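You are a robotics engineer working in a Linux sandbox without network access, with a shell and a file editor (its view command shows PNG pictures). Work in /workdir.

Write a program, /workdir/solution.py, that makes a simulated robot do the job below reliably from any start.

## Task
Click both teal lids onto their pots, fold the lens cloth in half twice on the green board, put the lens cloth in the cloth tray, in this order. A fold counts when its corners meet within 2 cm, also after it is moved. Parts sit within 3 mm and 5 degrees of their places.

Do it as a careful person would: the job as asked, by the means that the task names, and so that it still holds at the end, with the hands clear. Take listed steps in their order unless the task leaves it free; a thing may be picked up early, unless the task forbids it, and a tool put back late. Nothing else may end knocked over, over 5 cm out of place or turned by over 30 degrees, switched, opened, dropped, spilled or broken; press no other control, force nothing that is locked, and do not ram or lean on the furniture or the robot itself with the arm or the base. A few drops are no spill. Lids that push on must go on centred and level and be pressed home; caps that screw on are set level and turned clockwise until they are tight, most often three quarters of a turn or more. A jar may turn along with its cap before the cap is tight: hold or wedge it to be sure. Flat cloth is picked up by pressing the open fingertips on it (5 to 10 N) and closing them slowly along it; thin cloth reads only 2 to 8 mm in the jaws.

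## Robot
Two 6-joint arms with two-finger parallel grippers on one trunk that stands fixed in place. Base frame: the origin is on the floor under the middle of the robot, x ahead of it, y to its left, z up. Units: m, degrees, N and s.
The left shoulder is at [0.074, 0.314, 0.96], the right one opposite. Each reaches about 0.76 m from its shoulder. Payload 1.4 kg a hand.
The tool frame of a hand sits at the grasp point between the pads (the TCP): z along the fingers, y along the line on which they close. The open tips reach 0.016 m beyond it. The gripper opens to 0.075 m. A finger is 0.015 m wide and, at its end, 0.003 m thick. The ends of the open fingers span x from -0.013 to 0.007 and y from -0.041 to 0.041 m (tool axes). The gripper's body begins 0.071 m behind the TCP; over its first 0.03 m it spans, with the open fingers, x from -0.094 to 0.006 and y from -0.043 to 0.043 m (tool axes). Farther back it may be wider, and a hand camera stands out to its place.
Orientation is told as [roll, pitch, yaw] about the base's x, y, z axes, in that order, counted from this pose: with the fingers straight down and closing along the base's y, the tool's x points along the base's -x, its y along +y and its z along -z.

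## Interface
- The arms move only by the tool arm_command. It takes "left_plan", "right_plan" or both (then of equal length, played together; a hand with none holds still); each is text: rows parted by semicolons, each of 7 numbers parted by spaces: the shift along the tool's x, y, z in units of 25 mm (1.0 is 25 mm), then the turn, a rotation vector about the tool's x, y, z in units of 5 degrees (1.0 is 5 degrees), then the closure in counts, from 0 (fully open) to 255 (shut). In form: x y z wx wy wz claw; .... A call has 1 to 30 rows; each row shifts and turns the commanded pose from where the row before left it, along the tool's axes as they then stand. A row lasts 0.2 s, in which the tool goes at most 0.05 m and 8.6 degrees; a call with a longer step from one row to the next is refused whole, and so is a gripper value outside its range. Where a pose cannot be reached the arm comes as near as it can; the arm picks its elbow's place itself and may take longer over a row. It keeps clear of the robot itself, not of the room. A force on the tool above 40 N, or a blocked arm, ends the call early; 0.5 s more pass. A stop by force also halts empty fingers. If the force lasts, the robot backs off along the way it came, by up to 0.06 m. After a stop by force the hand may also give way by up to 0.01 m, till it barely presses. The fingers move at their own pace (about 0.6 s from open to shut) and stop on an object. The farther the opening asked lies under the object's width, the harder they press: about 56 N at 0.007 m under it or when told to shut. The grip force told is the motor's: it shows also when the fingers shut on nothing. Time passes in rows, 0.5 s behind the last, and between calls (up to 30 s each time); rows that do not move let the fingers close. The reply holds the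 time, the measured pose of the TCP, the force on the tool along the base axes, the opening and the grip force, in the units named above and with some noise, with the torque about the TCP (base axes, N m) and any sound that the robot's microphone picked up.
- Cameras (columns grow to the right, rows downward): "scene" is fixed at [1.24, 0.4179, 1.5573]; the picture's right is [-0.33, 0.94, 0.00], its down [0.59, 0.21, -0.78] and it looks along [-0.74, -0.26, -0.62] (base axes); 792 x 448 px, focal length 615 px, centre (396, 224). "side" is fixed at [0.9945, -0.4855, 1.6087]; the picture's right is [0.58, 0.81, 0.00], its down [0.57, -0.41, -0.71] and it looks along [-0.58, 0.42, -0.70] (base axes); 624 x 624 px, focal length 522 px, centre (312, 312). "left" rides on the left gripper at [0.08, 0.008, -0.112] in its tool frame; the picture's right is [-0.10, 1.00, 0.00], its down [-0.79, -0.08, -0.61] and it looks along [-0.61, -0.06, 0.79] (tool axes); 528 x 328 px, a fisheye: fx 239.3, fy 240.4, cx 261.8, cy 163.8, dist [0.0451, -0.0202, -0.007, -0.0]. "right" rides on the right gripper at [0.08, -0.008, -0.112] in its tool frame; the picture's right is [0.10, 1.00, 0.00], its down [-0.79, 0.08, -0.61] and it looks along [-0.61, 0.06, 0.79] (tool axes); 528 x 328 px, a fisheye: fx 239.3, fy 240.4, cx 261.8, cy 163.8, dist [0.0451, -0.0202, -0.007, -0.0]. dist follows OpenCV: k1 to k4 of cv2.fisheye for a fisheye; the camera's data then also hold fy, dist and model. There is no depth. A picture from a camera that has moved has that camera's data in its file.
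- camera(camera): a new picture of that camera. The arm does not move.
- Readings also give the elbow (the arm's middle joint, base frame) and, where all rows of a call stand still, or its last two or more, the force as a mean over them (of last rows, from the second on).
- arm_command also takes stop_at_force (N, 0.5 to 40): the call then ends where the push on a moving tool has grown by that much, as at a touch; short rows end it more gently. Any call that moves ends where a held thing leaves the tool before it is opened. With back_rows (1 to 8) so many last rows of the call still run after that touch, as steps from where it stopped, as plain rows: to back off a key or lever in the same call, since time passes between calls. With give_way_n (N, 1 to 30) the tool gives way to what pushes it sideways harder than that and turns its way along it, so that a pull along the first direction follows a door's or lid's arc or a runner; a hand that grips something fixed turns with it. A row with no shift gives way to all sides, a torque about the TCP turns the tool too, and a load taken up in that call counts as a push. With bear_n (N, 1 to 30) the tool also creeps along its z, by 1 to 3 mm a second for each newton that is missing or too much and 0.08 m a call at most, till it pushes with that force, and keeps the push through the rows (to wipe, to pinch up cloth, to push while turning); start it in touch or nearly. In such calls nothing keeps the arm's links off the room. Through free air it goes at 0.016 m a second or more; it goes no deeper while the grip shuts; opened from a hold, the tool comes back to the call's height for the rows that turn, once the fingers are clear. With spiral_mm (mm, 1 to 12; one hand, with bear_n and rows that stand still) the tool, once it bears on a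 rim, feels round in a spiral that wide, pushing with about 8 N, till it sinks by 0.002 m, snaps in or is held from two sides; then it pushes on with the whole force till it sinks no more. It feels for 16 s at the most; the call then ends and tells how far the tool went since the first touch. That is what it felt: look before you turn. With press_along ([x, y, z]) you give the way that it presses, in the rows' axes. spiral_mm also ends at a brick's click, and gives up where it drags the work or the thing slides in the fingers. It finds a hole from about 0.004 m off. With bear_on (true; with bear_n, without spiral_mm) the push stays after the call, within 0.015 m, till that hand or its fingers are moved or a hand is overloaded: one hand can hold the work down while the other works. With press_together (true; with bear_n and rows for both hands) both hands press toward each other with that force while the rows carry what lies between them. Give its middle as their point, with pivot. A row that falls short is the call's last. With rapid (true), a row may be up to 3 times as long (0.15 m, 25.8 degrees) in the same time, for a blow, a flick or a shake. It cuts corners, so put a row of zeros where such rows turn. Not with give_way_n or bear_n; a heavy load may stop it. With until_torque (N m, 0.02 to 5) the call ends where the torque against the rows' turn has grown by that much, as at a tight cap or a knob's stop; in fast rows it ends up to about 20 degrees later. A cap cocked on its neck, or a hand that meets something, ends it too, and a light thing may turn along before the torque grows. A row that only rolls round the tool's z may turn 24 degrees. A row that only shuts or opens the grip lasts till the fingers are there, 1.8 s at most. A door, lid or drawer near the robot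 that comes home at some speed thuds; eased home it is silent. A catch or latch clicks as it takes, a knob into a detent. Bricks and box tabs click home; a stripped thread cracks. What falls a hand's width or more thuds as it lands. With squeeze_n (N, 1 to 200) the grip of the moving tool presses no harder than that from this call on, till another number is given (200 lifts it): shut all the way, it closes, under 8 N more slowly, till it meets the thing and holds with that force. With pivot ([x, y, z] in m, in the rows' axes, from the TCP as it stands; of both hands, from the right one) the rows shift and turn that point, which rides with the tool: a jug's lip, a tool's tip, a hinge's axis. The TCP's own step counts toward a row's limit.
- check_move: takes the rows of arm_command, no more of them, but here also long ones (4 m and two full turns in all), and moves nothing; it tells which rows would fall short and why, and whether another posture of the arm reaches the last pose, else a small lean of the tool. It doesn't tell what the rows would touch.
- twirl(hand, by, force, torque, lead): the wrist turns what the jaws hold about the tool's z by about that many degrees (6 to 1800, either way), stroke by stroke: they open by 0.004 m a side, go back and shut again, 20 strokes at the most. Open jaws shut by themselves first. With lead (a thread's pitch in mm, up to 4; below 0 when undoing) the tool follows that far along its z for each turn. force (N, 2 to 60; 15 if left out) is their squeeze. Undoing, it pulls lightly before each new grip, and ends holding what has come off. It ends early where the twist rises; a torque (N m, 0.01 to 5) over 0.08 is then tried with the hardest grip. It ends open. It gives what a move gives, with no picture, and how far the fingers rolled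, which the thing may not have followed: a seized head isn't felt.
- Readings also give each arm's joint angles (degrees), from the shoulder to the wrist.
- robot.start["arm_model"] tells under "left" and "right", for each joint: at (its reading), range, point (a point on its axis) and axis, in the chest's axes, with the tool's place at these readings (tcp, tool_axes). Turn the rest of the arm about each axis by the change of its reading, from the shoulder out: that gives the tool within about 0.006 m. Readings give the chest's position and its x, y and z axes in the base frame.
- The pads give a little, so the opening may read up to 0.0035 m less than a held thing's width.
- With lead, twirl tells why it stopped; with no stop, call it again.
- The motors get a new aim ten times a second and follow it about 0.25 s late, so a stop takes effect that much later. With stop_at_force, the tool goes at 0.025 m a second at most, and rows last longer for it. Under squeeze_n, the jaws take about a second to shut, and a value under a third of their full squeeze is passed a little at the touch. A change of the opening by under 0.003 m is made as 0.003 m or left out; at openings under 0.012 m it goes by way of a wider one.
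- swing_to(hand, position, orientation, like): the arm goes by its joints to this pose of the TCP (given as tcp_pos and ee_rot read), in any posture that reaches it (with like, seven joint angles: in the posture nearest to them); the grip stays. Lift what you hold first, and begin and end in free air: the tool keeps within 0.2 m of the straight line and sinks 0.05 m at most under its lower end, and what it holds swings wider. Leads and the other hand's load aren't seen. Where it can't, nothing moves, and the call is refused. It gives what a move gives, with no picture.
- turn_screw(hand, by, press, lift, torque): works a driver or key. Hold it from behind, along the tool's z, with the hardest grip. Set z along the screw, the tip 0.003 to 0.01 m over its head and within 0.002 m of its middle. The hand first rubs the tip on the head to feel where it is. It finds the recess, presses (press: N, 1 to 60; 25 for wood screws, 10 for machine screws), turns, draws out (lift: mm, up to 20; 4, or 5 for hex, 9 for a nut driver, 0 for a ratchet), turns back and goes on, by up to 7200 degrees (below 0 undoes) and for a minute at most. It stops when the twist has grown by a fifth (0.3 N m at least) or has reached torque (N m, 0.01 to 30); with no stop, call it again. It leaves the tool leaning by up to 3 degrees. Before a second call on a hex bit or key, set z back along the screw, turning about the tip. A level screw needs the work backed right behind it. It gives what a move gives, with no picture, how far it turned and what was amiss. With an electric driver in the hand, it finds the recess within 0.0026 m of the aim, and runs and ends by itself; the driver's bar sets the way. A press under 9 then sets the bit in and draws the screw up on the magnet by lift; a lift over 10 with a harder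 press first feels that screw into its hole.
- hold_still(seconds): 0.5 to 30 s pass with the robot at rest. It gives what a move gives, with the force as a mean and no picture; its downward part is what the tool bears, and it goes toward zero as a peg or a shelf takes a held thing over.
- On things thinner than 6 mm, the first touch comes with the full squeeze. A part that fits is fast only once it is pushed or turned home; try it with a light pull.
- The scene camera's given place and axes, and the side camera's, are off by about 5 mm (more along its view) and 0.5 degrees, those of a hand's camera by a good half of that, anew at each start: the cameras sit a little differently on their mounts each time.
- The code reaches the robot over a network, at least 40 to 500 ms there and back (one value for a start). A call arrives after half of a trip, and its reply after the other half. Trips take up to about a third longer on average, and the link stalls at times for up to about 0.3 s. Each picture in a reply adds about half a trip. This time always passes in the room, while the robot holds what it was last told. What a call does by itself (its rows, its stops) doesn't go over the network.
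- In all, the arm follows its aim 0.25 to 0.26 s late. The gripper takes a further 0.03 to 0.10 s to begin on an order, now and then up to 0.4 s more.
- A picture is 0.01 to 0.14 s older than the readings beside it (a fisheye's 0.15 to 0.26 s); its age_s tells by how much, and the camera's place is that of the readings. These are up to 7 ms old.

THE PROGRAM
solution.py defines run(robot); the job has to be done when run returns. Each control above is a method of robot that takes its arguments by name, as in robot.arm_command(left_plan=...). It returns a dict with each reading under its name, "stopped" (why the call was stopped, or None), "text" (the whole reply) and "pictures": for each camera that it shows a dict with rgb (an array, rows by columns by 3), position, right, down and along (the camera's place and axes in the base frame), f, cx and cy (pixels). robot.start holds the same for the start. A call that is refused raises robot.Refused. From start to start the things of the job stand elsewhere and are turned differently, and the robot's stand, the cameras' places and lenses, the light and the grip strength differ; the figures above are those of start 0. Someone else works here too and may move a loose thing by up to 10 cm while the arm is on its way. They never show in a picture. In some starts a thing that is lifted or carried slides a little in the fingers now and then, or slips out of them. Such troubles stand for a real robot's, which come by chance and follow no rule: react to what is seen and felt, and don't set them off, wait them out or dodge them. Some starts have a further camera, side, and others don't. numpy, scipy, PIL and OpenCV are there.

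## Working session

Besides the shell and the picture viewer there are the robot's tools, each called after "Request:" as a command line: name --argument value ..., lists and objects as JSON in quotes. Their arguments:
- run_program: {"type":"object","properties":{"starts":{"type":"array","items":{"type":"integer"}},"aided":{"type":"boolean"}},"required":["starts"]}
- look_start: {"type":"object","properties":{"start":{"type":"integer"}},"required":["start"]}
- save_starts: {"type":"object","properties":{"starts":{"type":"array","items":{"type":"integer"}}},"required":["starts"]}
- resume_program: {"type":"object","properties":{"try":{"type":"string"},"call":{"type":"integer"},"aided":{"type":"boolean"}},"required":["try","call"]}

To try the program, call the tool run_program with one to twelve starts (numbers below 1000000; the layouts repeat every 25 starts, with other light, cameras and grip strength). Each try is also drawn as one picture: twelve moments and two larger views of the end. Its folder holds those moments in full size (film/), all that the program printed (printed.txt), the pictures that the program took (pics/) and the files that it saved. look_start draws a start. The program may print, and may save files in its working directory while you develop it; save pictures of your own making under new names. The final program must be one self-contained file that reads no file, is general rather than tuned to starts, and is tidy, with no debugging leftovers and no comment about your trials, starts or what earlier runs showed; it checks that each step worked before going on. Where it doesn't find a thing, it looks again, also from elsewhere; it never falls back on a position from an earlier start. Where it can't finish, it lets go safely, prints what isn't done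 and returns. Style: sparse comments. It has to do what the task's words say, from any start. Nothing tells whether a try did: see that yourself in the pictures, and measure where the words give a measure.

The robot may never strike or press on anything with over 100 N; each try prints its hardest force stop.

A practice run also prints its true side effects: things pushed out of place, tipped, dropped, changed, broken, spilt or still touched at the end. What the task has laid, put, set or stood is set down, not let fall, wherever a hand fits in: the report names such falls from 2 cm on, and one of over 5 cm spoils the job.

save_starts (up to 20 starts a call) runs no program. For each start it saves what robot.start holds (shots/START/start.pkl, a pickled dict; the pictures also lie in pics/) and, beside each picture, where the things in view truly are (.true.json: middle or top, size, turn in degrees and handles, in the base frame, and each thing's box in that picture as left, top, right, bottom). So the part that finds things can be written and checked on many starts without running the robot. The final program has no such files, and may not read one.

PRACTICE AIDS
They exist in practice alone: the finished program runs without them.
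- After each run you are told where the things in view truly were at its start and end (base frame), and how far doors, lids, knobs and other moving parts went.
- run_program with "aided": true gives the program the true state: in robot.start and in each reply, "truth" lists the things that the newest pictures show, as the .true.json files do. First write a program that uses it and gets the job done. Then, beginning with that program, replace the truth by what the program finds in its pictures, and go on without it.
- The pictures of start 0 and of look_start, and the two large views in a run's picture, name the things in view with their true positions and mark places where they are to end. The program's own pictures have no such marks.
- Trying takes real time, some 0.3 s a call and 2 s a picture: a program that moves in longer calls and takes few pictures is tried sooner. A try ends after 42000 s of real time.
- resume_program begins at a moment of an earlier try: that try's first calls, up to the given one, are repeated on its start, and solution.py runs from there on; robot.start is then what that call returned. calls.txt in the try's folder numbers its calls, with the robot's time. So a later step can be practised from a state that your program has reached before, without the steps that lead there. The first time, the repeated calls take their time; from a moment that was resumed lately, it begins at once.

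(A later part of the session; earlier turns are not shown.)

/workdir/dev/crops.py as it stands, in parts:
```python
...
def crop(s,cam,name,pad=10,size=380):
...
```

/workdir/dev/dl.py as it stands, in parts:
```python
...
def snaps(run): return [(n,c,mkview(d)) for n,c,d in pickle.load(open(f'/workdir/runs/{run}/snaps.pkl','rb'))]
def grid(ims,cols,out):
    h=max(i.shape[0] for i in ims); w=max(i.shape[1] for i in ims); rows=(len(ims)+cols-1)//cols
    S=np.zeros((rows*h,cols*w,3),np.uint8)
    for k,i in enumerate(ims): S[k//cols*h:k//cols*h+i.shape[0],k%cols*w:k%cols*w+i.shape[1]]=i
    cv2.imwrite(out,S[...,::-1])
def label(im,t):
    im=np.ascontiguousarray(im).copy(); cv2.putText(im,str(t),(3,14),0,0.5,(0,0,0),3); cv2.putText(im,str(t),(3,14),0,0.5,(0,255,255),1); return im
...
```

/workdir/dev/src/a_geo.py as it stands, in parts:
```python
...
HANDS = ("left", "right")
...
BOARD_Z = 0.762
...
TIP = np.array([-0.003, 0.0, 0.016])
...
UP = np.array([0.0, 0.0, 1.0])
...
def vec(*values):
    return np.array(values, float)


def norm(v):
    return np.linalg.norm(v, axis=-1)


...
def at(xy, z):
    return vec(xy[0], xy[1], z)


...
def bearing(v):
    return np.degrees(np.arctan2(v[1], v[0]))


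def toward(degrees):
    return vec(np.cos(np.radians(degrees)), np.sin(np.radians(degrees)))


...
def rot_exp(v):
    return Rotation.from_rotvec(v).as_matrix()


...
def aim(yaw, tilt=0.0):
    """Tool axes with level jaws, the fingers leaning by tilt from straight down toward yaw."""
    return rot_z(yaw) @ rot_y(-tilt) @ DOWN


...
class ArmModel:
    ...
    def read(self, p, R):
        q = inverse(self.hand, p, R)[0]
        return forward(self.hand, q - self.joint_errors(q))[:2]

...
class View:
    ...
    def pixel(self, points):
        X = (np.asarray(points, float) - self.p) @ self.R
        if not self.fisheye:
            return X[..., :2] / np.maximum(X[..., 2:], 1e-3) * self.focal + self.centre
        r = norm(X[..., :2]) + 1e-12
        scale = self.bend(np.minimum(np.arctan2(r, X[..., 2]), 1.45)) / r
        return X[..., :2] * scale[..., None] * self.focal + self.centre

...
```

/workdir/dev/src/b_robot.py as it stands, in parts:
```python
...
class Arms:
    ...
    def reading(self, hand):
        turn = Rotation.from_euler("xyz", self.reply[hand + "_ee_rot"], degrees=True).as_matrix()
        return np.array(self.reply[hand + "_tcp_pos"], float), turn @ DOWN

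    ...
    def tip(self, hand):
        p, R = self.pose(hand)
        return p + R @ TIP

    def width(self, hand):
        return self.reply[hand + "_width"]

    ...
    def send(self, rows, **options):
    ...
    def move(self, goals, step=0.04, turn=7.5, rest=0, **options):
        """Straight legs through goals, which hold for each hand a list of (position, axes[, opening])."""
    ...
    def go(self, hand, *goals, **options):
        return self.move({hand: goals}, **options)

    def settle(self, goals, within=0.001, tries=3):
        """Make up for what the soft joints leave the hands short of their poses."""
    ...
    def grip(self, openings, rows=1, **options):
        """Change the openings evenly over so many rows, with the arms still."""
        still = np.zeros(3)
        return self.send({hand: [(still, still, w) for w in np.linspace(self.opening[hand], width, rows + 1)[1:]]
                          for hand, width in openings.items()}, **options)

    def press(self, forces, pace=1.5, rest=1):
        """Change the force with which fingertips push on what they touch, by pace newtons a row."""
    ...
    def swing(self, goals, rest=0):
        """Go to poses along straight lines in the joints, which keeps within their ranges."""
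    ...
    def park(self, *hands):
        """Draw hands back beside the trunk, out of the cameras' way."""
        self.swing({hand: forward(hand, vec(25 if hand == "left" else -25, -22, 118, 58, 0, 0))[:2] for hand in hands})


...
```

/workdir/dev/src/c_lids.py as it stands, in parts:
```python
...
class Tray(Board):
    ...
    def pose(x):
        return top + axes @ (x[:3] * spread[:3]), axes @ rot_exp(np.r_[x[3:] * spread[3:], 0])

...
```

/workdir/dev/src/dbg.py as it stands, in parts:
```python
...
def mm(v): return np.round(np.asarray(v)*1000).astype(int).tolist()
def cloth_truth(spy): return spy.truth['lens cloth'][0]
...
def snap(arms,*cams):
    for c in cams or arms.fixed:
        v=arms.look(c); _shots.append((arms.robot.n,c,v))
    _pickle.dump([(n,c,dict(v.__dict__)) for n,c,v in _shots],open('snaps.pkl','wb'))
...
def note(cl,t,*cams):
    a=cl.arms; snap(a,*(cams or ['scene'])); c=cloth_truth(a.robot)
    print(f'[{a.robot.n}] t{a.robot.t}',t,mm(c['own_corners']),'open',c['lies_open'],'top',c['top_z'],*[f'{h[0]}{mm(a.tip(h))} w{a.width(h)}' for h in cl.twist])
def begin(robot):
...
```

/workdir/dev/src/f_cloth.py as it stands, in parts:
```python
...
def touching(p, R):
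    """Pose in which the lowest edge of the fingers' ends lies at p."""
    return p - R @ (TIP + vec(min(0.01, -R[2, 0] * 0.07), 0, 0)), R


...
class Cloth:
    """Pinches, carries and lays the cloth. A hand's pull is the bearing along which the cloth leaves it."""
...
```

```bash
cd /workdir/dev; cat src/c_lids.py
```

```text
# ---------------------------------------------------------------- finding lids, pots and the tray

LID_RADIUS, LID_HEIGHT = 0.026, 0.013
POT_RADIUS, POT_Z, POT_GAP = 0.0222, 0.798, 0.080
LOOSE_Z, HOME_Z = TABLE_Z + LID_HEIGHT, 0.803
LEFT_SIDE = Plan((0.25, -0.2), (0.78, 0.6), 0.002)


class Tray(Board):
    half = vec(0.115, 0.115)
    floor, rim = 0.754, 0.770


def stencil(plan, reach):
    size = int(reach / plan.cell)
    return (np.indices((2 * size + 1,) * 2)[::-1].transpose(1, 2, 0) - size) * plan.cell


def mean_under(image, weights):
    return cv2.filter2D(np.asarray(image, np.float32), -1, weights / np.abs(weights).sum(),
                        borderType=cv2.BORDER_CONSTANT)


def find_tray(view):
    """The square that is grey within and wood without."""
    image, seen = BENCH.draw(view, view.smooth(), 0.76)
    grey, offsets = np.clip(hues(image)[1], -0.35, 0.0) * seen, stencil(BENCH, 0.2)
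    best, tray = 0.12, None
    for yaw in range(-45, 45, 3):
        beyond = Tray((0, 0), yaw).beyond(offsets)
        bands = [((low < beyond) & (beyond < high)) * 1.0 for low, high in ((-0.025, 0), (0, 0.02))]
        shares = [mean_under(seen, band) for band in bands]
        inner, outer = (mean_under(grey, band) / (share + 0.05) for band, share in zip(bands, shares))
        score = (inner - outer) * (np.minimum(*shares) > 0.5) * (inner > -0.15) * (BENCH.xy[..., 1] > 0.15)
        if score.max() > best:
            best, tray = score.max(), Tray(BENCH.xy.reshape(-1, 2)[score.argmax()], yaw)
    return tray


def round_tops(view, z, radius, coloured):
    """Middles of the plain round tops of that size and colour at height z, the clearest first."""
    image, seen = LEFT_SIDE.draw(view, view.smooth(), z)
    offsets = stencil(LEFT_SIDE, radius + 0.006)
    ring = np.exp(-((norm(offsets) - radius) / LEFT_SIDE.cell) ** 2)
    core = (norm(offsets) < radius - 0.005) * 1.0
    gx, gy = (cv2.Sobel(np.log(image + 6), -1, *order) / 8 * seen[..., None] for order in ((1, 0), (0, 1)))
    xx, xy, yy = ((a * b).sum(-1) for a, b in ((gx, gx), (gx, gy), (gy, gy)))
    energy = xx + yy + 0.003
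    nx, ny = unit(offsets).transpose(2, 0, 1)
    edges = mean_under((xx - yy) / energy, ring * (nx * nx - ny * ny)) + mean_under(2 * xy / energy, ring * nx * ny)
    score = (edges * 2 / np.pi - mean_under(1 - 0.003 / energy, core)) * seen * coloured(*hues(mean_under(image, core)))
    tops = (score == ndimage.maximum_filter(score, 19)) & (score > 0.34)
    return list(LEFT_SIDE.xy[tops][np.argsort(-score[tops])])


def lids_in(view, z=LOOSE_Z):
    return round_tops(view, z, LID_RADIUS, lambda a, b: a > 0.15)


def pots_in(view):
    return round_tops(view, POT_Z, POT_RADIUS, lambda a, b: (np.abs(a) < 0.17) & (b > -0.22))


def fit_round(view, top, axes, radius, height, spread):
    """Fit a short cylinder's rims to edges; returns its top's middle, its axes and the share of rim found.

    spread tells how far it may lie from the guess along its three axes (m) and about its first two (radians).
    """
    image = view.smooth(0.6)
    outward = np.c_[toward(np.arange(0, 360, 4)).T, np.zeros(90)]
    facing = outward[outward[:, :2] @ unit((axes.T @ (view.p - top))[:2]) > (0.4 if height else 1)]
    own = np.r_[radius * outward, radius * facing - height * UP]
    ahead = own + 0.001 * np.cross(UP, np.r_[outward, facing])

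    def pose(x):
        return top + axes @ (x[:3] * spread[:3]), axes @ rot_exp(np.r_[x[3:] * spread[3:], 0])

    def pixels(x, points=own):
        p, R = pose(x)
        return view.pixel(p + points @ R.T)

    x = np.zeros(5)
    for reach in (6, 4, 2.5, 2):
        guess, steps = pixels(x), np.arange(-reach, reach + 0.01, 0.25)
        normal = unit(pixels(x, ahead) - guess)[:, ::-1] * vec(-1, 1)
        lines, half = guess[:, None] + steps[:, None] * normal[:, None], 0.5 * normal[:, None]
        slope = norm(np.stack([view.sample(image[..., k], lines + half) - view.sample(image[..., k], lines - half)
                               for k in range(3)], -1))
        nearest = steps[(slope * np.exp(-0.5 * (steps / reach) ** 2)).argmax(1)]
        slope *= np.abs(steps - nearest[:, None]) < 0.8
        offset = steps[slope.argmax(1)]
        found = (np.abs(offset) < reach - 0.1) & (slope.max(1) > 3) & view.inside(guess)

        def misses(x):
            return (((pixels(x) - guess) * normal).sum(1) - offset) * found

        x = least_squares(lambda x: np.r_[reach / 4 * np.arctan(4 * misses(x) / reach), 0.7 * x], x).x
    return (*pose(x), np.mean(found & (np.abs(misses(x)) < 0.8)))


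def close_up(view, near, z, lid):
    """Top of the lid or bare pot that a hand's picture shows nearest to where it was thought to be."""
    size = (LID_RADIUS, LID_HEIGHT) if lid else (POT_RADIUS, 0)
    for xy in sorted(lids_in(view, z) if lid else pots_in(view), key=lambda xy: norm(xy - near)):
        top, _, share = fit_round(view, at(xy, z), np.eye(3), *size, vec(0.008, 0.008, 0.005, 0.01, 0.01))
        print('   close_up', lid, mm(top), round(share, 2))  # DEBUG
        if share > 0.6 and abs(top[2] - z) < 0.016 and norm(xy - near) < 0.15:
            return top if lid else view.on_level(view.pixel(top), z)
    return None


def views(arms, hand, places):
    """Pictures from the fixed cameras with the hand out of their way, then from the hand over these places."""
    arms.park(hand)
    for name in arms.fixed:
        yield arms.look(name)
    for xy in places:
        arms.swing({hand: overhead(arms, hand, at(xy, TABLE_Z), 0.32)}, rest=2)
        yield arms.look(hand)


def overhead(arms, hand, target, height):
    """A pose in reach from which the hand's camera sees target from as straight above as it can."""
    shift, turn = arms.models[hand].camera_mount()
    now, clear = inverse(hand, *arms.aimed(hand))[0], unit(vec(0, -0.38, 1))
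    own = np.c_[vec(1, 0, 0), np.cross(clear, vec(1, 0, 0)), clear]
    for back in np.arange(0, 0.5, 0.03):
        eye = target + at(-back * toward(heading(hand, target)), height)
        along, poses = unit(target - eye), []
        for yaw in range(-180, 180, 15):
            right = unit(np.cross(at(toward(yaw), 0), along))
            R = np.c_[right, np.cross(along, right), along] @ own.T @ turn.T
            if leeway(hand, eye - R @ shift, R) > 2:
                poses.append((eye - R @ shift, R))
        if poses:
            return min(poses, key=lambda pose: np.abs(inverse(hand, *pose)[0] - now).max())
    raise Trouble("a place to be looked at is out of reach")


LEFT_PLACES = [(0.47, 0.2), (0.42, 0.35), (0.45, 0.05), (0.6, 0.25), (0.47, 0.5)]


def search(arms, hand, places, finder, what):
    for view in views(arms, hand, places):
        found = finder(view)
        if found is not None:
            return found
    raise Trouble(what + " could not be found")


# ---------------------------------------------------------------- putting the lids on

class Lids:
    """Takes each lid with the left hand, leaning as far as its pot's distance asks, and presses it home."""

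    hand = "left"
    OPEN = 0.068

    def __init__(self, arms, board):
        self.arms, self.board = arms, board
        self.home, self.taken_from = [], None

    def run(self):
        for _ in range(8):
            pot, lid, others = self.survey()
            tilt = next((t for t in range(20, 38, 2) if self.reaches(pot, t, 2)), 38)
            held = self.take(at(lid, self.board.height(lid) + LID_HEIGHT), tilt, others)
            if held and self.put_on(held, pot, tilt) and len(self.home) == 2:
                return
        raise Trouble("a lid would not go onto its pot")

    def reaches(self, pot, tilt, margin):
        R = aim(heading(self.hand, pot), tilt)
        return all(leeway(self.hand, *self.over(at(pot, z), R)) > margin for z in (HOME_Z, HOME_Z + 0.075))

    def survey(self):
        """The farthest bare pot, a loose lid, and the other things near them."""
        pots = lids = []
        for view in views(self.arms, self.hand, LEFT_PLACES):
            bare, tops = pots_in(view), lids_in(view, HOME_Z)
            pairs = [(abs(norm(a - b) - POT_GAP), a, b) for a in bare for b in (tops if self.home else bare)]
            off, a, b = min(pairs, key=lambda pair: pair[0], default=(1, None, None))
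            if off < 0.008:
                pots = [a, b] if self.home else sorted([a, b], key=lambda p: -norm(p - BASE[self.hand][:2]))
                self.home = [b] * len(self.home)
            if pots:
                lids = lids or [xy for xy in lids_in(view) if all(
                    norm(view.on_level(view.pixel(at(xy, LOOSE_Z)), HOME_Z)[:2] - p) > 0.03 for p in self.home)]
            if lids:
                return pots[0], lids[0], pots + lids[1:]
        raise Trouble("a lid or its pot could not be found")

    @staticmethod
    def over(top, R):
        """Pose of the hand about a lid with that top, the fingers' ends just above its lower rim."""
        sunk = 0.005 * -R[2, 2] + 0.008 * abs(R[2, 0])
        return top + UP * (max(sunk - 0.0045, 0) - LID_HEIGHT / 2) - R @ vec(-0.001, 0, 0.011), R

    def free_aim(self, top, tilt, others):
        """Axes in reach that keep the fingers and the camera off the neighbours."""
        def merit(twist):
            p, R = self.over(top, aim(heading(self.hand, top) + twist, tilt))
            gaps = [0.012]
            for part, size in (((0, 0.04, 0.01), 0.006), ((0, -0.04, 0.01), 0.006), ((0.08, 0, -0.112), 0.04)):
                point = p + R @ part
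                if point[2] - size < HOME_Z:
                    gaps += [norm(point[:2] - xy) - LID_RADIUS - size for xy in others]
                if point[2] - size < BOARD_Z and self.board.beyond(top) > 0:
                    gaps.append(self.board.beyond(point) - size)
            reach = min(leeway(self.hand, p + UP * rise, R) for rise in (0, 0.08))
            return min(reach, 1) + 1000 * min(gaps) - abs(twist) / 40

        return aim(heading(self.hand, top) + max(range(-90, 91, 15), key=merit), tilt)

    def take(self, top, tilt, others):
        """Grip a lid; returns its top's middle and its axes in the tool frame."""
        arms, hand = self.arms, self.hand
        for _ in range(3):
            R = self.free_aim(top, tilt, others)
            arms.swing({hand: (*self.over(top + 0.08 * UP, R), self.OPEN)}, rest=2)
            seen = close_up(arms.look(hand), top[:2], top[2], lid=True)
            if seen is None:
                return None
            moved, top = norm(seen - top) > 0.02, seen
            if moved:
                continue
            arms.go(hand, self.over(top + 0.02 * UP, R), step=0.03, rest=1)
            seen = close_up(arms.look(hand), top[:2], top[2], lid=True)
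            if seen is not None and norm(seen - top) < 0.01:
                break
            arms.go(hand, self.over(top + 0.08 * UP, R))
        else:
            return None
        top = self.taken_from = seen
        arms.settle({hand: self.over(top + 0.015 * UP, R)}, 0.002, 1)
        arms.go(hand, self.over(top, R), step=0.01, rest=1)
        p, Q = arms.pose(hand)
        say_hand(arms, hand, 'at lid'); print('   off', mm(p - self.over(top, R)[0]))  # DEBUG
        arms.grip({hand: 0.0}, squeeze_n=38)
        arms.go(hand, self.over(top + 0.03 * UP, R), self.over(at(top, 0.865), R), step=0.025, rest=1)
        if self.holding():
            return Q.T @ (top - p) * vec(1, 0, 1), Q.T @ rot_z(bearing(Q[:, 1]) - 90)
        arms.grip({hand: self.OPEN})
        return None

    def holding(self):
        return 0.044 < self.arms.width(self.hand) < 0.056

    def in_hand(self, view, held):
        """Where the lid sits in the fingers now; it may have slid."""
        p, R = view.tool
        fits = []
        for shift in ((0, 0, 0), (4, 0, 0), (-4, 0, 0), (0, 0, 4), (0, 0, -4), (9, 0, 0), (-9, 0, 0)):
            fits.append(fit_round(view, p + R @ (held[0] + held[1] @ shift / 1000), R @ held[1], LID_RADIUS,
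                                  LID_HEIGHT, vec(0.003, 0.003, 0.003, 0.01, 0.1)))
            if fits[-1][2] > 0.7:
                break
        top, axes, share = max(fits, key=lambda fit: fit[2])
        print('   in hand', mm(held[0]), mm(R.T @ (top - p)), np.round(np.degrees(rot_log((R @ held[1]).T @ axes)), 1), round(share, 2), len(fits))  # DEBUG
        return (R.T @ (top - p), R.T @ axes) if share > 0.5 else held

    def put_on(self, held, pot, tilt):
        arms, hand = self.arms, self.hand
        target = at(pot, POT_Z)

        def holding_at(rise):
            R = rot_z(heading(hand, target)) @ held[1].T
            return target + UP * (HOME_Z - POT_Z + rise) - R @ held[0], R

        for _ in range(5):
            arms.go(hand, holding_at(0.075), step=0.03, rest=2)
            if not self.holding():
                break
            view = arms.look(hand)
            held, seen = self.in_hand(view, held), close_up(view, target[:2], POT_Z, lid=False)
            if seen is None:
                target[:2] = self.find_pot_again(target)
                continue
            moved, target = norm(seen[:2] - target[:2]) > 0.015, seen
            if not self.reaches(target, tilt, -5):
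                break
            if moved:
                continue
            arms.go(hand, holding_at(0.016), step=0.025, rest=1)
            arms.settle({hand: holding_at(0.014)}, 0.0007)
            arms.heard = ""
            arms.go(hand, holding_at(0), step=0.005)
            arms.press({hand: -4 * UP})
            p, R = arms.pose(hand)
            gap = (p + R @ held[0])[2] - holding_at(0)[0][2] - (holding_at(0)[1] @ held[0])[2]
            say_hand(arms, hand, 'set'); print('   gap', mm(gap), mm(p - holding_at(0)[0]), arms.robot.lids())  # DEBUG
            if gap < 0.0045 and self.holding():
                self.press_home((12, 19))
                arms.grip({hand: self.OPEN - 0.004})
                arms.go(hand, holding_at(0.07), step=0.025, rest=2)
                return self.check(target, tilt)
            arms.press({hand: 0})
        self.put_down(held)
        return False

    def find_pot_again(self, target):
        for name in self.arms.fixed:
            for xy in pots_in(self.arms.look(name)):
                if norm(xy - target[:2]) < 0.15:
                    return xy
        return target[:2] - 0.03 * toward(heading(self.hand, target))

    def press_home(self, forces):
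        """Press in steps till the lid snaps; leaning a little with the fingers spares the soft wrist."""
        arms, hand = self.arms, self.hand
        along = unit(-UP + np.clip(-arms.pose(hand)[1][:, 0][2] - 0.18, 0, 0.2) * at(toward(heading(hand, arms.tip(hand))), 0))
        for force in forces:
            stopped = arms.press({hand: force * along}, pace=2, rest=2)
            say_hand(arms, hand, f'press {force} {arms.heard}')  # DEBUG
            if stopped or "snap" in arms.heard:
                break
        arms.press({hand: 0}, pace=4)

    def check(self, target, tilt):
        """After a click the lid has to be seen on its pot; without one it is pressed again from above."""
        arms, hand = self.arms, self.hand
        top = close_up(arms.look(hand), target[:2], HOME_Z, lid=True)
        if top is None or norm(top[:2] - target[:2]) > 0.02:
            return False
        if "snap" not in arms.heard:
            R = aim(heading(hand, top), tilt)
            arms.go(hand, (*with_tip_at(top + 0.03 * UP, R), 0.02), with_tip_at(top + 0.006 * UP, R), step=0.015)
            arms.settle({hand: with_tip_at(top + 0.006 * UP, R)}, 0.002, 1)
            self.press_home((19, 25, 31, 37))
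            arms.go(hand, with_tip_at(top + 0.06 * UP, R))
            if "snap" not in arms.heard:
                print("A lid was pressed as hard as is safe, but no click was heard.")
        self.home.append(target[:2])
        return True

    def put_down(self, held):
        """Set a lid that would not go on back where it lay."""
        arms, hand = self.arms, self.hand
        if self.holding():
            top = self.taken_from
            R = rot_z(heading(hand, top)) @ held[1].T
            arms.go(hand, (at(top, 0.87) - R @ held[0], R), (top - R @ held[0], R), step=0.025, rest=1)
        arms.grip({hand: self.OPEN})
        p, R = arms.aimed(hand)
        arms.go(hand, (at(p, 0.87), R))
```

```bash
cd /workdir/dev; for f in dbg e_l e_s e_p e_p0; do echo "## $f"; cat src/$f.py; done; cat b build.sh; echo; cat show.py; cat top.py; cat t13.py; cat lg.py; ls ../runs | tail -8
```

```text
## dbg


import json as _json, pickle as _pickle, os as _os
class Spy:
    """Development only: logs calls and keeps the truth."""
    def __init__(s,robot):
        s.r=robot; s.start=robot.start; s.Refused=robot.Refused; s.n=0; s.f=open('log.jsonl','w'); s.truth={}; s.keep(robot.start); s.t=0; s.npic=0
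    def keep(s,r):
        new={}
        for t in r.get('truth') or []:
            if 'centre' in t: new.setdefault(t['name'],[]).append(t)
        s.truth.update(new)
    def __getattr__(s,name):
        def f(**k):
            r=getattr(s.r,name)(**k); s.n+=1; s.keep(r); s.t=r.get('time',s.t)
            d={a:b for a,b in r.items() if a not in('pictures','text','truth')}; d['n']=s.n; d['call']=name
            d['args']={a:(b if not a.endswith('_plan') else b.count(';')+1) for a,b in k.items()}
            d['truth']=[t for n in('lens cloth','teal lid','lens pad holder','green board','cloth tray') for t in s.truth.get(n,[])]
            s.f.write(_json.dumps(d,default=lambda o:np.asarray(o).tolist())+'\n'); s.f.flush()
            return r
        return f
def mm(v): return np.round(np.asarray(v)*1000).astype(int).tolist()
def cloth_truth(spy): return spy.truth['lens cloth'][0]
def say_cloth(spy,t=''):
    c=cloth_truth(spy); print(f'[{spy.n}]',t,'corners',mm(c['own_corners']),'open',c['lies_open'],'top',c['top_z'])
def say_hand(arms,h,t=''):
    r=arms.reply; print(f'[{arms.robot.n}]',t,h,'tip',mm(arms.tip(h)),'F',r.get(h+'_mean force',r[h+'_force']),'w',r[h+'_width'],r[h+'_finger_force'],r['stopped'] or '')
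_shots=[]
def snap(arms,*cams):
    for c in cams or arms.fixed:
        v=arms.look(c); _shots.append((arms.robot.n,c,v))
    _pickle.dump([(n,c,dict(v.__dict__)) for n,c,v in _shots],open('snaps.pkl','wb'))
def save_cal(arms,board,key):
    _os.makedirs('/workdir/dev/cal',exist_ok=True)
    _pickle.dump(({h:(m.errors,m.mount) for h,m in arms.models.items()},arms.fixed_poses,board.centre,board.yaw),open(f'/workdir/dev/cal/{key}.pkl','wb'))
def run_key(): return _os.path.basename(_os.getcwd()).split('start')[1].split('_')[0]
def load_cal(robot):
    st=dict(robot.start); sh=_pickle.load(open(f'/workdir/shots/{run_key()}/start.pkl','rb'))
    keep=robot.start; robot.start=sh; arms=Arms(robot); robot.start=keep
    if 'left_tcp_pos' not in keep: keep=robot.hold_still(seconds=0.5)
    arms.reply=keep; arms.asked={h:arms.reading(h) for h in HANDS}; arms.opening={h:(0.0 if keep[h+'_finger_force']>3 else min(FULL_WIDTH,arms.width(h))) for h in HANDS}
    m,arms.fixed_poses,c,y=_pickle.load(open(f'/workdir/dev/cal/{run_key()}.pkl','rb'))
    for h in HANDS: arms.models[h].errors,arms.models[h].mount=m[h]
    return arms,Board(c,y)
Spy.lids=lambda s:[(mm(l['centre']),l['tilt']) for l in s.truth.get('teal lid',[])]
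def note(cl,t,*cams):
    a=cl.arms; snap(a,*(cams or ['scene'])); c=cloth_truth(a.robot)
    print(f'[{a.robot.n}] t{a.robot.t}',t,mm(c['own_corners']),'open',c['lies_open'],'top',c['top_z'],*[f'{h[0]}{mm(a.tip(h))} w{a.width(h)}' for h in cl.twist])
def begin(robot):
    spy=Spy(robot)
    if _os.path.exists(f'/workdir/dev/cal/{run_key()}.pkl'):
        arms,board=load_cal(spy)
        if spy.start.get('time',1)==0: arms.park(*HANDS)
    else:
        arms=Arms(spy); board=rough_board(arms.look('scene')); arms.park(*HANDS); board,ok=calibrate(arms,board); print('calibrated',ok); save_cal(arms,board,run_key())
    return arms,board
## e_l
def run(robot):
    spy=Spy(robot); arms=Arms(spy)
    board=rough_board(View(robot.start['pictures']['scene']))
    arms.park('left'); board,ok=calibrate(arms,board); save_cal(arms,board,run_key()); print('cal',ok,spy.n)
    Lids(arms,board).run(); arms.park('left'); snap(arms,'scene')
## e_s
def run(robot):
    arms,board=begin(robot); cl=Cloth(arms,board)
    S=cl.see(); (c,size,ang)=cv2.minAreaRect(S.rim.astype(np.float32)); c=np.array(c); way=wrap(ang+(90 if size[0]>size[1] else 0),180); print(mm(c),mm(size),way)
    cl.pinch({'right':(c,way,way+90,90)},.06)
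    cl.carry({'right':[(at(c,.86),way+90),(at(c+vec(0,.1),.94),way+90)]},rest=3); note(cl,'hang','scene','side')
    cl.carry({'right':[(at(c+vec(0,.1-.22*t),.94-.168*t),way+90) for t in(.5,1)]},rest=1); note(cl,'laid','scene','side')
    cl.let_go('right'); note(cl,'quarter','scene','side')
## e_p
def run(robot):
    arms,board=begin(robot); cl=Cloth(arms,board)
    bite(cl,{'left':(vec(.352,-.009),180,0,0),'right':(vec(.509,-.012),0,180,180)}); snap(arms,'left','right')
    sp=cl.span()+.006; m=(arms.tip('left')+arms.tip('right'))/2; print(sp,cl.twist)
    cl.carry_taut([(at(m,.87),180),(at(m,.95),180),(at(m+vec(0,.1,0),.95),180)],sp,rest=3); note(cl,'hang','scene','side')
    cl.carry_taut([(at(m+vec(0,.1-.23*t,0),.95-.178*t),180) for t in(.5,1)],sp,rest=1); note(cl,'laid','scene')
    cl.let_go(*HANDS); note(cl,'quarter','scene','side'); gap(cl)
## e_p0
def bite(cl,targets,depth=.02,width=.04,force=12,rows=4,shift=1.3):
    """targets: hand -> (edge point, outward bearing, pull now, pull later)"""
    arms=cl.arms; P={};Rs={};O={}
    for h,(xy,out,pull,later) in targets.items():
        O[h]=at(toward(out),0); P[h]=at(xy,BOARD_Z)+O[h]*(width/2-depth); Rs[h]=pinch_aim(h,P[h],out+90,later-pull); cl.twist[h]=bearing(Rs[h][:,1])-90-pull
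    ab=lambda r:{h:touching(P[h]+r*UP,Rs[h]) for h in P}
    arms.swing({h:(*p,width) for h,p in ab(.09).items()}); arms.move({h:[p] for h,p in ab(.02).items()},rest=1); arms.settle(ab(.016),.0015,2)
    arms.move({h:[p] for h,p in ab(.003).items()},step=.008); arms.press({h:-force*UP for h in P},pace=2); d0={h:arms.pose(h)[0]-ab(0)[h][0] for h in P}
    st=arms.send({h:[(arms.asked[h][1].T@(-O[h]*width/2*shift/rows),np.zeros(3),w) for w in np.r_[np.linspace(width,0,rows+1)[1:-1],width/rows/2]]+[(np.zeros(3),np.zeros(3),0)]*2 for h in P},squeeze_n=200)
    for h in P: print(f'[{arms.robot.n}] bite',h,'yaw',round(bearing(Rs[h][:,1])-90),'off',mm(d0[h]),mm(arms.pose(h)[0]-ab(0)[h][0]),'w',arms.width(h),(st or '')[:60])
    arms.press({h:0 for h in P},pace=4,rest=0)
    for h in P: arms.asked[h]=arms.reading(h); P[h]=at(arms.tip(h),BOARD_Z)
    arms.move({h:[p] for h,p in ab(.025).items()},step=.012,rest=1)
def gap(cl):
    c=np.array(cloth_truth(cl.arms.robot)['own_corners']); print('   GAP',mm(norm(c[:,None]-c[None]).max()))
#!/bin/bash
cd /workdir/dev; ./build.sh a_geo.py b_robot.py c_lids.py d_see.py f_cloth.py dbg.py "$@"
#!/bin/bash
cd /workdir/dev/src; cat "$@" > /workdir/solution.py; python3 -m py_compile /workdir/solution.py && echo built

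exec(open('dl.py').read())
# show.py run[,run] [cols] [size] [cams]: fixed cameras cropped about the board, hand cameras whole
cols=int(sys.argv[2]) if len(sys.argv)>2 else 4; S=int(sys.argv[3]) if len(sys.argv)>3 else 460
sel=sys.argv[4].split(',') if len(sys.argv)>4 else None
ims=[]
for run in sys.argv[1].split(','):
  for run in sorted(os.path.basename(g) for g in glob.glob(f'/workdir/runs/{run}*')):
    st=int(run.split('start')[1].split('_')[0])%25; c=np.array(truth(st,'green board')[0]['centre'])+vec(-.04,-.03,.1)
    for n,cam,v in snaps(run):
        if sel and cam not in sel: continue
        if cam in HANDS: im=cv2.resize(v.rgb[:,40:-40],None,fx=S/448,fy=S/448,interpolation=cv2.INTER_CUBIC)
        else:
            u=v.pixel(c); k=S/(0.64*v.focal[0]/norm(c-v.p)); im=cv2.warpAffine(v.rgb,np.array([[k,0,S/2-k*u[0]],[0,k,S*.4-k*u[1]]]),(S,int(S*.85)),flags=cv2.INTER_CUBIC)
        ims.append(label(im,f'{run} {n} {cam}'))
grid(ims,cols,'s1.png')
exec(open('dl.py').read())
# top.py run:n[,n] ... : pictures redrawn from above with true corners
ims=[]; half=float(os.environ.get('H',.21)); cell=float(os.environ.get('C',.0009))
for a in sys.argv[1:]:
    pre,ns=a.split(':') if ':' in a else (a,None)
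    for run in sorted(os.path.basename(g) for g in glob.glob(f'/workdir/runs/{pre}*')):
        L={d['n']:d for d in map(json.loads,open(f'../runs/{run}/log.jsonl'))}; st=int(run.split('start')[1].split('_')[0])%25
        sn=snaps(run)
        for n,cam,v in sn:
            if ns and str(n) not in ns.split(',') and not(ns=='last' and n==sn[-1][0]): continue
            T=[t for t in L[n]['truth'] if t['name']=='lens cloth']
            m=np.array(T[0]['centre'][:2]) if T else np.array(truth(st,'green board')[0]['centre'][:2])
            im,px=topimg(v,m,half,z=.763,cell=cell)
            for t in T:
                for j,p in enumerate(t['own_corners']): w=tuple(px(p).tolist()); cv2.circle(im,w,3,(255,0,0),1); cv2.putText(im,str(j),w,0,.5,(255,0,0),1)
            ims.append(label(im,f'{run} {n} {cam}'))
grid(ims,min(len(ims),int(os.environ.get('N',4))),'s1.png')
exec(open('dl.py').read())
run=sys.argv[1]; idx=[int(i) for i in sys.argv[2].split(',')]; c=np.array(eval(sys.argv[3])); W=float(sys.argv[4]); S=int(sys.argv[5]) if len(sys.argv)>5 else 600
L={d['n']:d for d in map(json.loads,open(f'../runs/{run}/log.jsonl'))}; ims=[]
for n,cam,v in snaps(run):
    if n not in idx: continue
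    u=v.pixel(c); k=S/(W*v.focal[0]/norm(c-v.p)); im=cv2.warpAffine(v.rgb,np.array([[k,0,S/2-k*u[0]],[0,k,S/2-k*u[1]]]),(S,S),flags=cv2.INTER_CUBIC)
    for t in L[n]['truth']:
        if t['name']=='lens cloth':
            for j,p in enumerate(t['own_corners']): w=tuple(np.round((v.pixel(p)-u)*k+S/2).astype(int).tolist()); cv2.circle(im,w,4,(255,0,0),1); cv2.putText(im,str(j),w,0,.5,(255,0,0),1)
    ims.append(label(im,f'{n} {cam}'))
grid(ims,min(len(ims),3),'s1.png')
import json,sys
run,a,b=sys.argv[1],int(sys.argv[2]),int(sys.argv[3])
for l in open(f'/workdir/runs/{run}/log.jsonl'):
    d=json.loads(l)
    if a<=d['n']<=b and 'time' in d:
        print(d['n'],d['time'],d['args'],*[f"{h[0]} {d[h+'_tcp_pos']} F{d.get(h+'_mean force',d[h+'_force'])} w{d[h+'_width']} f{d[h+'_finger_force']}" for h in('left','right') if h+'_plan' in d['args']],d['stopped'] or '',d.get('heard',''))
022_start4
023_start0
023_start23
023_start4
024_start0
025_start0
026_start0
027_start0
```

```bash
cd /workdir/dev; python3 lg.py 027_start0 0 40 | cut -c1-420; cat dl.py
```

```text
1 126.4 {'left_plan': 16, 'right_plan': 16} l [0.3778, 0.0236, 0.8852] F[-1.2, 1.5, 0.5] w0.0398 f0.0 r [0.5281, -0.0469, 0.8999] F[-2.8, -1.1, -0.6] w0.0401 f0.1  
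2 127.5 {'left_plan': 4, 'right_plan': 4} l [0.3612, -0.005, 0.8271] F[-1.5, 1.1, 0.3] w0.0398 f0.0 r [0.5126, -0.0261, 0.8382] F[3.7, 1.9, 0.2] w0.0401 f0.0  
3 129.7 {'left_plan': 8, 'right_plan': 8} l [0.3563, -0.0127, 0.7817] F[1.1, -1.5, 1.6] w0.0398 f0.0 r [0.5167, -0.0021, 0.7967] F[0.3, 0.8, 0.0] w0.0401 f0.0  
4 132.0 {'left_plan': 8, 'right_plan': 8} l [0.356, -0.0121, 0.779] F[-1.0, 0.0, 14.6] w0.0398 f0.0 r [0.5083, -0.0154, 0.7796] F[1.2, -0.5, 10.9] w0.0401 f0.0  
5 133.2 {'left_plan': 6, 'right_plan': 6, 'squeeze_n': 200} l [0.3685, -0.0116, 0.7815] F[1.6, -0.8, 2.7] w0.0092 f1.0 r [0.5014, -0.0133, 0.7919] F[-0.3, 0.7, 0.5] w0.002 f7.4 stopped in row 3 (left hand): the arm was blocked (arm near the other arm); the commanded pose is now the measured one 
6 138.9 {'left_plan': 1, 'right_plan': 1} l [0.369, -0.0117, 0.7817] F[1.23, -0.89, 1.44] w0.002 f20.1 r [0.4985, -0.0146, 0.7865] F[-2.33, -1.24, 0.28] w0.0016 f55.9  
7 139.6 {'left_plan': 3, 'right_plan': 3} l [0.37, -0.0111, 0.7816] F[-0.2, 0.8, 1.6] w0.002 f21.1 r [0.498, -0.0143, 0.7869] F[0.3, 0.1, -0.2] w0.0016 f56.4 stopped in row 1 (left hand): the arm was blocked (forearm on the other arm); the commanded pose is now the measured one 
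10 141.2 {'left_plan': 14, 'right_plan': 14} l [0.3694, -0.0107, 0.783] F[0.1, 0.0, 0.7] w0.002 f20.3 r [0.4949, -0.0132, 0.8074] F[5.0, 2.2, -0.2] w0.0016 f55.6  
13 142.6 {'left_plan': 10, 'right_plan': 10} l [0.3714, -0.0122, 0.7881] F[0.4, 0.7, -0.1] w0.002 f20.2 r [0.4948, -0.0172, 0.8209] F[-0.9, -1.0, -0.4] w0.0016 f56.1  
15 144.3 {'left_plan': 3, 'right_plan': 3} l [0.3693, -0.0118, 0.7895] F[0.29, -0.3, -0.52] w0.0349 f0.1 r [0.4978, -0.0171, 0.8233] F[1.66, 0.97, -0.22] w0.0346 f0.0  
16 145.2 {'left_plan': 3, 'right_plan': 3} l [0.3683, -0.0109, 0.7949] F[0.2, 0.7, -1.4] w0.0349 f0.0 r [0.4991, -0.0147, 0.8519] F[3.0, 2.5, 0.4] w0.0346 f0.0  
17 146.2 {'left_plan': 16, 'right_plan': 16} l [0.3735, -0.0059, 0.8037] F[-0.7, 1.0, 0.1] w0.0349 f0.1 r [0.5021, -0.0221, 0.8608] F[-0.8, -0.2, -0.9] w0.0346 f0.0 stopped in row 2 (left hand): the arm was blocked (arm near the other arm); the commanded pose is now the measured one 
import json,glob,os,pickle,sys
for _f in os.environ.get('MODS','a_geo b_robot').split(): exec(open(f'/workdir/dev/src/{_f}.py').read())
np.set_printoptions(suppress=True,linewidth=200)
def loadpic(f):
    d=json.load(open(f[:-4]+'.json')); d['rgb']=cv2.imread(f)[...,::-1].copy(); return d
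def start(s): return pickle.load(open(f'/workdir/shots/{s}/start.pkl','rb'))
def truth(s,n): return [t for t in json.load(open(f'/workdir/shots/{s}/pics/000_scene.true.json'))['things'] if t['name']==n and 'centre' in t]
def mkview(d):
    v=View.__new__(View); v.__dict__.update(d); return v
def snaps(run): return [(n,c,mkview(d)) for n,c,d in pickle.load(open(f'/workdir/runs/{run}/snaps.pkl','rb'))]
def grid(ims,cols,out):
    h=max(i.shape[0] for i in ims); w=max(i.shape[1] for i in ims); rows=(len(ims)+cols-1)//cols
    S=np.zeros((rows*h,cols*w,3),np.uint8)
    for k,i in enumerate(ims): S[k//cols*h:k//cols*h+i.shape[0],k%cols*w:k%cols*w+i.shape[1]]=i
    cv2.imwrite(out,S[...,::-1])
def label(im,t):
    im=np.ascontiguousarray(im).copy(); cv2.putText(im,str(t),(3,14),0,0.5,(0,0,0),3); cv2.putText(im,str(t),(3,14),0,0.5,(0,255,255),1); return im
def mm(v): return np.round(np.asarray(v)*1000).astype(int).tolist()
class Replay:
    def __init__(s,run,st):
        s.start=start(st); s.files=sorted(f for f in glob.glob(f'/workdir/runs/{run}/pics/*.png') if not os.path.basename(f).startswith('000')); s.i=0
        s.last=s.start
    def camera(s,camera):
        f=s.files[s.i]; s.i+=1; assert camera in f,(camera,f); return {'pictures':{camera:loadpic(f)}}
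    def arm_command(s,**k): return s.start
def topimg(v,m,half,z=.757,cell=.001):
    P=Plan(np.asarray(m)-half,np.asarray(m)+half,cell); im,ok=P.draw(v,v.rgb,z); im=np.ascontiguousarray((im*ok[...,None].astype(np.uint8))[::-1,::-1].transpose(1,0,2))
    def px(p): i=P.index(np.asarray(p)[...,:2]); return np.round(np.stack([im.shape[1]-1-i[...,1],im.shape[0]-1-i[...,0]],-1)).astype(np.int32)
    return im,px
```

```bash
cd /workdir/dev; cat > src/e_p0.py <<'EOF'
def bite(cl,targets,width=.045,force=12,rows=5,shift=0):
    """targets: hand -> (middle of jaws, yaw, tilt, outward bearing)"""
    arms=cl.arms; P={};Rs={};O={}
    for h,(xy,yaw,tilt,out) in targets.items():
        O[h]=at(toward(out),0); P[h]=at(xy,BOARD_Z); Rs[h]=aim(yaw,tilt); cl.twist[h]=0
    ab=lambda r:{h:touching(P[h]+r*UP,Rs[h]) for h in P}
    arms.swing({h:(*p,width) for h,p in ab(.09).items()}); arms.move({h:[p] for h,p in ab(.02).items()},rest=1); arms.settle(ab(.016),.0015,2)
    arms.move({h:[p] for h,p in ab(.003).items()},step=.008); arms.press({h:-force*UP for h in P},pace=2); d0={h:arms.pose(h)[0]-ab(0)[h][0] for h in P}
    st=arms.send({h:[(arms.asked[h][1].T@(-O[h]*width/2*shift/rows),np.zeros(3),w) for w in np.linspace(width,0,rows+1)[1:]] for h in P},squeeze_n=200)
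    for h in P: print(f'[{arms.robot.n}] bite',h,'yaw',round(bearing(Rs[h][:,1])-90),'off',mm(d0[h]),mm(arms.pose(h)[0]-ab(0)[h][0]),'w',arms.width(h),(st or '')[:90])
    arms.press({h:0 for h in P},pace=4,rest=0)
    for h in P: arms.asked[h]=arms.reading(h); P[h]=at(arms.tip(h),BOARD_Z)
    arms.move({h:[p] for h,p in ab(.025).items()},step=.012,rest=1)
    return P,Rs
def gap(cl):
    c=np.array(cloth_truth(cl.arms.robot)['own_corners']); print('   GAP',mm(norm(c[:,None]-c[None]).max()))
def rigid(cl,P,Rs,path,**k):
    st=cl.arms.move({h:[touching(P[h]+np.array(d),Rs[h]) for d in path] for h in P},**k)
    if st: print('STOP',st[:100])
EOF
cat > src/e_p.py <<'EOF'
def run(robot):
    arms,board=begin(robot); cl=Cloth(arms,board); note(cl,'half'); print(cloth_truth(arms.robot))
    P,Rs=bite(cl,{'left':(vec(.357,-.009),-60,30,180),'right':(vec(.503,-.012),80,30,0)}); snap(arms,'left','right')
    P['left'][0]-=.002; P['right'][0]+=.002
    rigid(cl,P,Rs,[(0,0,.1),(0,-.02,.19),(0,-.08,.19)],step=.03,rest=3); note(cl,'hang','scene','side')
    rigid(cl,P,Rs,[(0,.16,.006)],step=.03,rest=1); note(cl,'laid','scene')
    arms.grip({h:.03 for h in P},3); rigid(cl,P,Rs,[(0,.16,.08)],step=.03); cl.twist={}; arms.park(*HANDS); note(cl,'quarter','scene','side'); gap(cl)
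EOF
./b e_p0.py e_p.py
```

```text
built
```

Request:
resume_program --try "023_start0" --call 69 --aided true

```text
start 0: the program ran to its end; ended at 157 s after 22 calls; force stops 1, the hardest at 42 N; side effects: none; picture: runs/028_start0/film.png
truly, at the start (base frame, m): lens pad holder middle [0.554, 0.279, 0.774], turned -89.0 degrees; teal lid middle [0.434, 0.369, 0.756], turned -79.0 degrees; teal lid middle [0.454, 0.281, 0.756], turned -73.0 degrees; lens cloth middle [0.469, -0.308, 0.77], its own corners [[0.567, -0.278, 0.751], [0.519, -0.367, 0.751], [0.489, -0.356, 0.781], [0.36, -0.224, 0.751]], 30% lying open; green board top [0.494, -0.007, 0.762], turned -92.0 degrees; cloth tray top [0.45, 0.581, 0.754], turned -89.0 degrees; green board middle [0.494, -0.007, 0.756], turned -92.0 degrees; cloth tray middle [0.45, 0.581, 0.76], turned -89.0 degrees
truly, at the end (base frame, m): lens pad holder middle [0.554, 0.279, 0.774], turned -89.0 degrees; teal lid middle [0.434, 0.369, 0.756], turned -79.0 degrees; teal lid middle [0.454, 0.281, 0.756], turned -73.0 degrees; lens cloth middle [0.408, 0.054, 0.772], its own corners [[0.511, 0.019, 0.763], [0.416, -0.001, 0.769], [0.399, -0.072, 0.763], [0.5, -0.025, 0.763]], 31% lying open; green board top [0.494, -0.007, 0.762], turned -92.0 degrees; cloth tray top [0.45, 0.581, 0.754], turned -89.0 degrees; antistatic bag middle [0.38, -0.56, 0.761], turned -100.0 degrees; cloth tray middle [0.45, 0.581, 0.76], turned -89.0 degrees; grey instrument box middle [0.215, -0.725, 0.845], turned -86.0 degrees; antistatic bag middle [0.55, -0.535, 0.77], turned -78.0 degrees; stubby power driver middle [0.493, -0.675, 0.772], turned -28.0 degrees; relay middle [0.649, -0.296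, 0.765], turned -82.0 degrees; capacitor middle [0.664, -0.379, 0.77], turned -82.0 degrees; terminal block middle [0.657, -0.338, 0.76], turned -82.0 degrees
[1] t0 half [[519, 150, 763], [517, 136, 763], [491, -172, 763], [505, -165, 764]] open 0.52 top 0.778
{'name': 'lens cloth', 'centre': [0.439, -0.008, 0.764], 'corners': [[0.519, 0.15, 0.763], [0.365, 0.153, 0.771], [0.35, -0.159, 0.764], [0.505, -0.165, 0.764]], 'top_z': 0.778, 'own_corners': [[0.519, 0.15, 0.763], [0.517, 0.136, 0.763], [0.491, -0.172, 0.763], [0.505, -0.165, 0.764]], 'lies_open': 0.52}
[8] bite left yaw -60 off [-1, 1, 2] [7, 7, 2] w 0.0018 
[8] bite right yaw 80 off [-2, 0, 1] [-10, 1, 1] w 0.0083 
[15] t146.0 hang [[501, -52, 815], [403, -58, 770], [378, -120, 763], [516, -120, 826]] open 0.19 top 0.963 l[374, -100, 958] w0.0018 r[498, -73, 958] w0.0016
STOP stopped in row 12 (right hand): the force on the tool passed its limit at 42 N (the readings are fro
[17] t149.3 laid [[511, 19, 763], [416, -1, 769], [399, -72, 763], [500, -25, 763]] open 0.3 top 0.802 l[369, 108, 793] w0.0018 r[491, 120, 787] w0.0016
[22] t156.9 quarter [[511, 19, 763], [416, -1, 769], [399, -72, 763], [500, -25, 763]] open 0.31 top 0.802
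   GAP 144
```

```bash
cd /workdir/dev; python3 show.py 028 4 440
```

```text
(no output)
```

View /workdir/dev/s1.png

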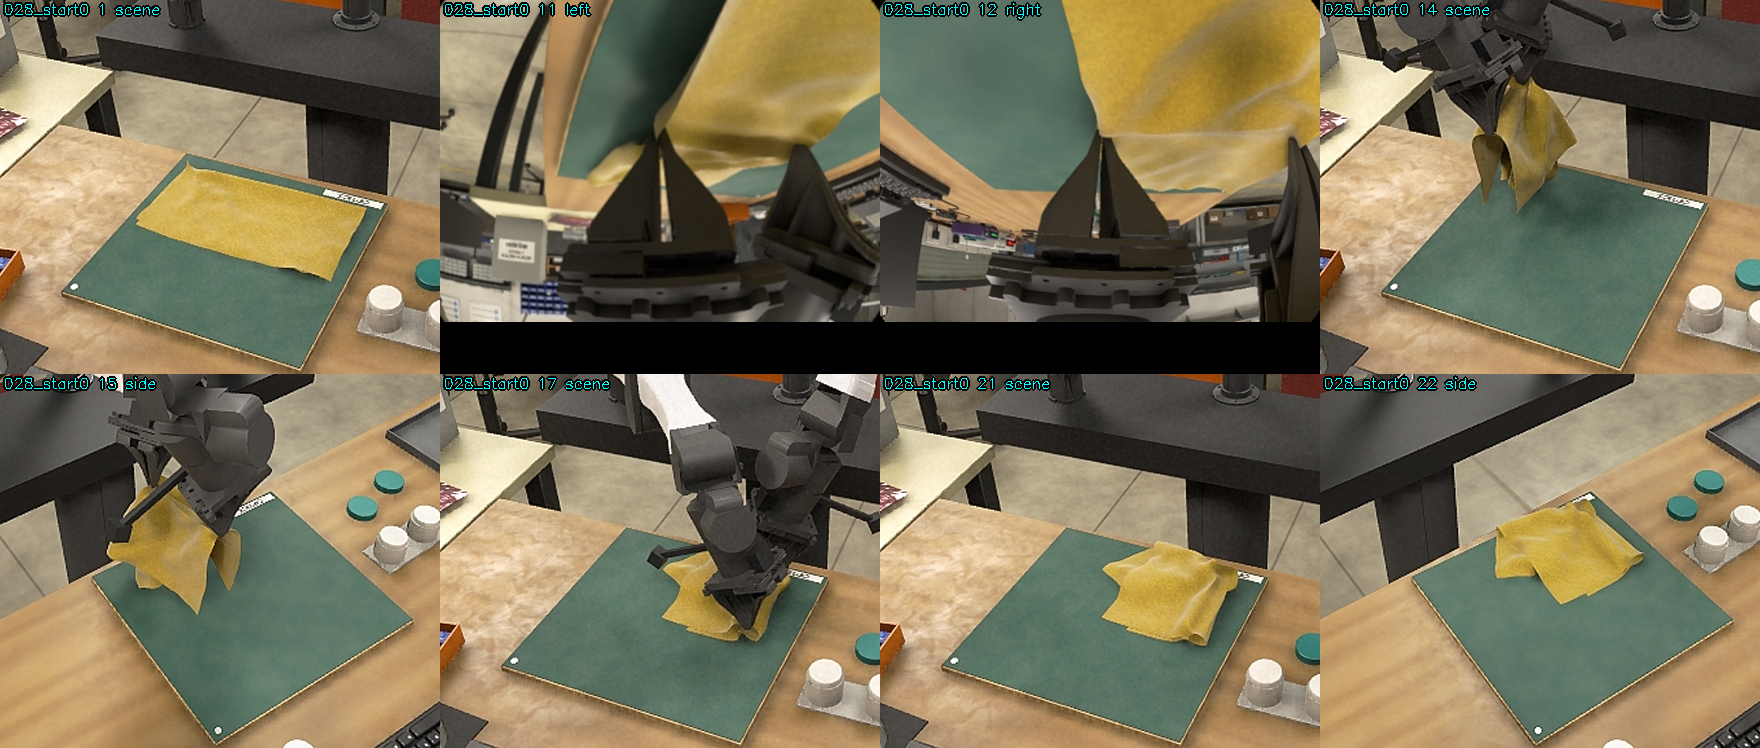

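```bash
cd /workdir/dev; cat >> src/e_p0.py <<'EOF'
def trial(cl,h,edge,yaw,tilt,out,width,inner,force=12,pre=0,shift=0,steps=4,pics=True,lift=.06,roll=0):
    arms=cl.arms; O=at(toward(out),0); P=at(edge,BOARD_Z)+O*(width/2-inner); R=rot_exp(np.cross(O,UP)*-np.radians(roll))@aim(yaw,tilt)
    ab=lambda r:touching(P+(r+abs(np.sin(np.radians(roll)))*width/2)*UP,R)
    arms.swing({h:(*ab(.09),width)}); arms.go(h,ab(.02),rest=1); arms.settle({h:ab(.016)},.0015,2); arms.go(h,ab(.003),step=.008); arms.press({h:-force*UP},pace=2)
    o=lambda:mm(arms.pose(h)[0]-ab(0)[0]); log=[o()]; Q=arms.asked[h][1]; z=np.zeros(3)
    if pics: snap(arms,h)
    if pre:
        arms.send({h:[(Q.T@(-O*pre/6),z,width)]*6}); log.append(o())
        if pics: snap(arms,h)
    ws=np.linspace(width,0,steps+1)[1:]
    for group in ([[w] for w in ws] if pics else [ws]):
        st=arms.send({h:[(Q.T@(-O*shift/steps),z,w) for w in group]},squeeze_n=200); log.append(o())
        if pics: snap(arms,h)
    arms.press({h:0},pace=4,rest=1); arms.asked[h]=arms.reading(h); P=at(arms.tip(h),BOARD_Z)
    arms.go(h,ab(.02),ab(lift),step=.015,rest=1); snap(arms,'scene'); print(f'[{arms.robot.n}]',log,arms.width(h),(st or '')[:50])
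    arms.go(h,ab(.006),step=.02); arms.grip({h:.04},2); arms.go(h,ab(.08))
EOF
cat > src/e_p.py <<'EOF'
def run(robot):
    arms,board=begin(robot); cl=Cloth(arms,board)
    trial(cl,'right',vec(.508,-.012),88,0,-2,.055,.04)
EOF
./b e_p0.py e_p.py
cat > crop.py <<'EOF'
exec(open('dl.py').read())
# crop.py run cols size : hand pictures cropped about the fingertips, fixed ones about the next tip logged
run=[os.path.basename(g) for g in glob.glob(f'/workdir/runs/{sys.argv[1]}*')][0]; cols=int(sys.argv[2]); S=int(sys.argv[3]); ims=[]
L=[json.loads(l) for l in open(f'../runs/{run}/log.jsonl')]
for n,cam,v in snaps(run):
    if cam in HANDS: c=v.tool[0]+v.tool[1]@TIP; W=.11
    else:
        d=[d for d in L if d['n']<n and 'time' in d][-1]; h='right' if 'right_plan' in d['args'] else 'left'; c=np.array(d[h+'_tcp_pos'])-vec(0,0,.05); W=float(os.environ.get('W',.2))
    u=v.pixel(c); k=S/(W*v.focal[0]/norm(c-v.p)); ims.append(label(cv2.warpAffine(v.rgb,np.array([[k,0,S/2-k*u[0]],[0,k,S*.4-k*u[1]]]),(S,int(S*.8)),flags=cv2.INTER_CUBIC),f'{n} {cam}'))
grid(ims,cols,'s1.png')
EOF
```

```text
built
```

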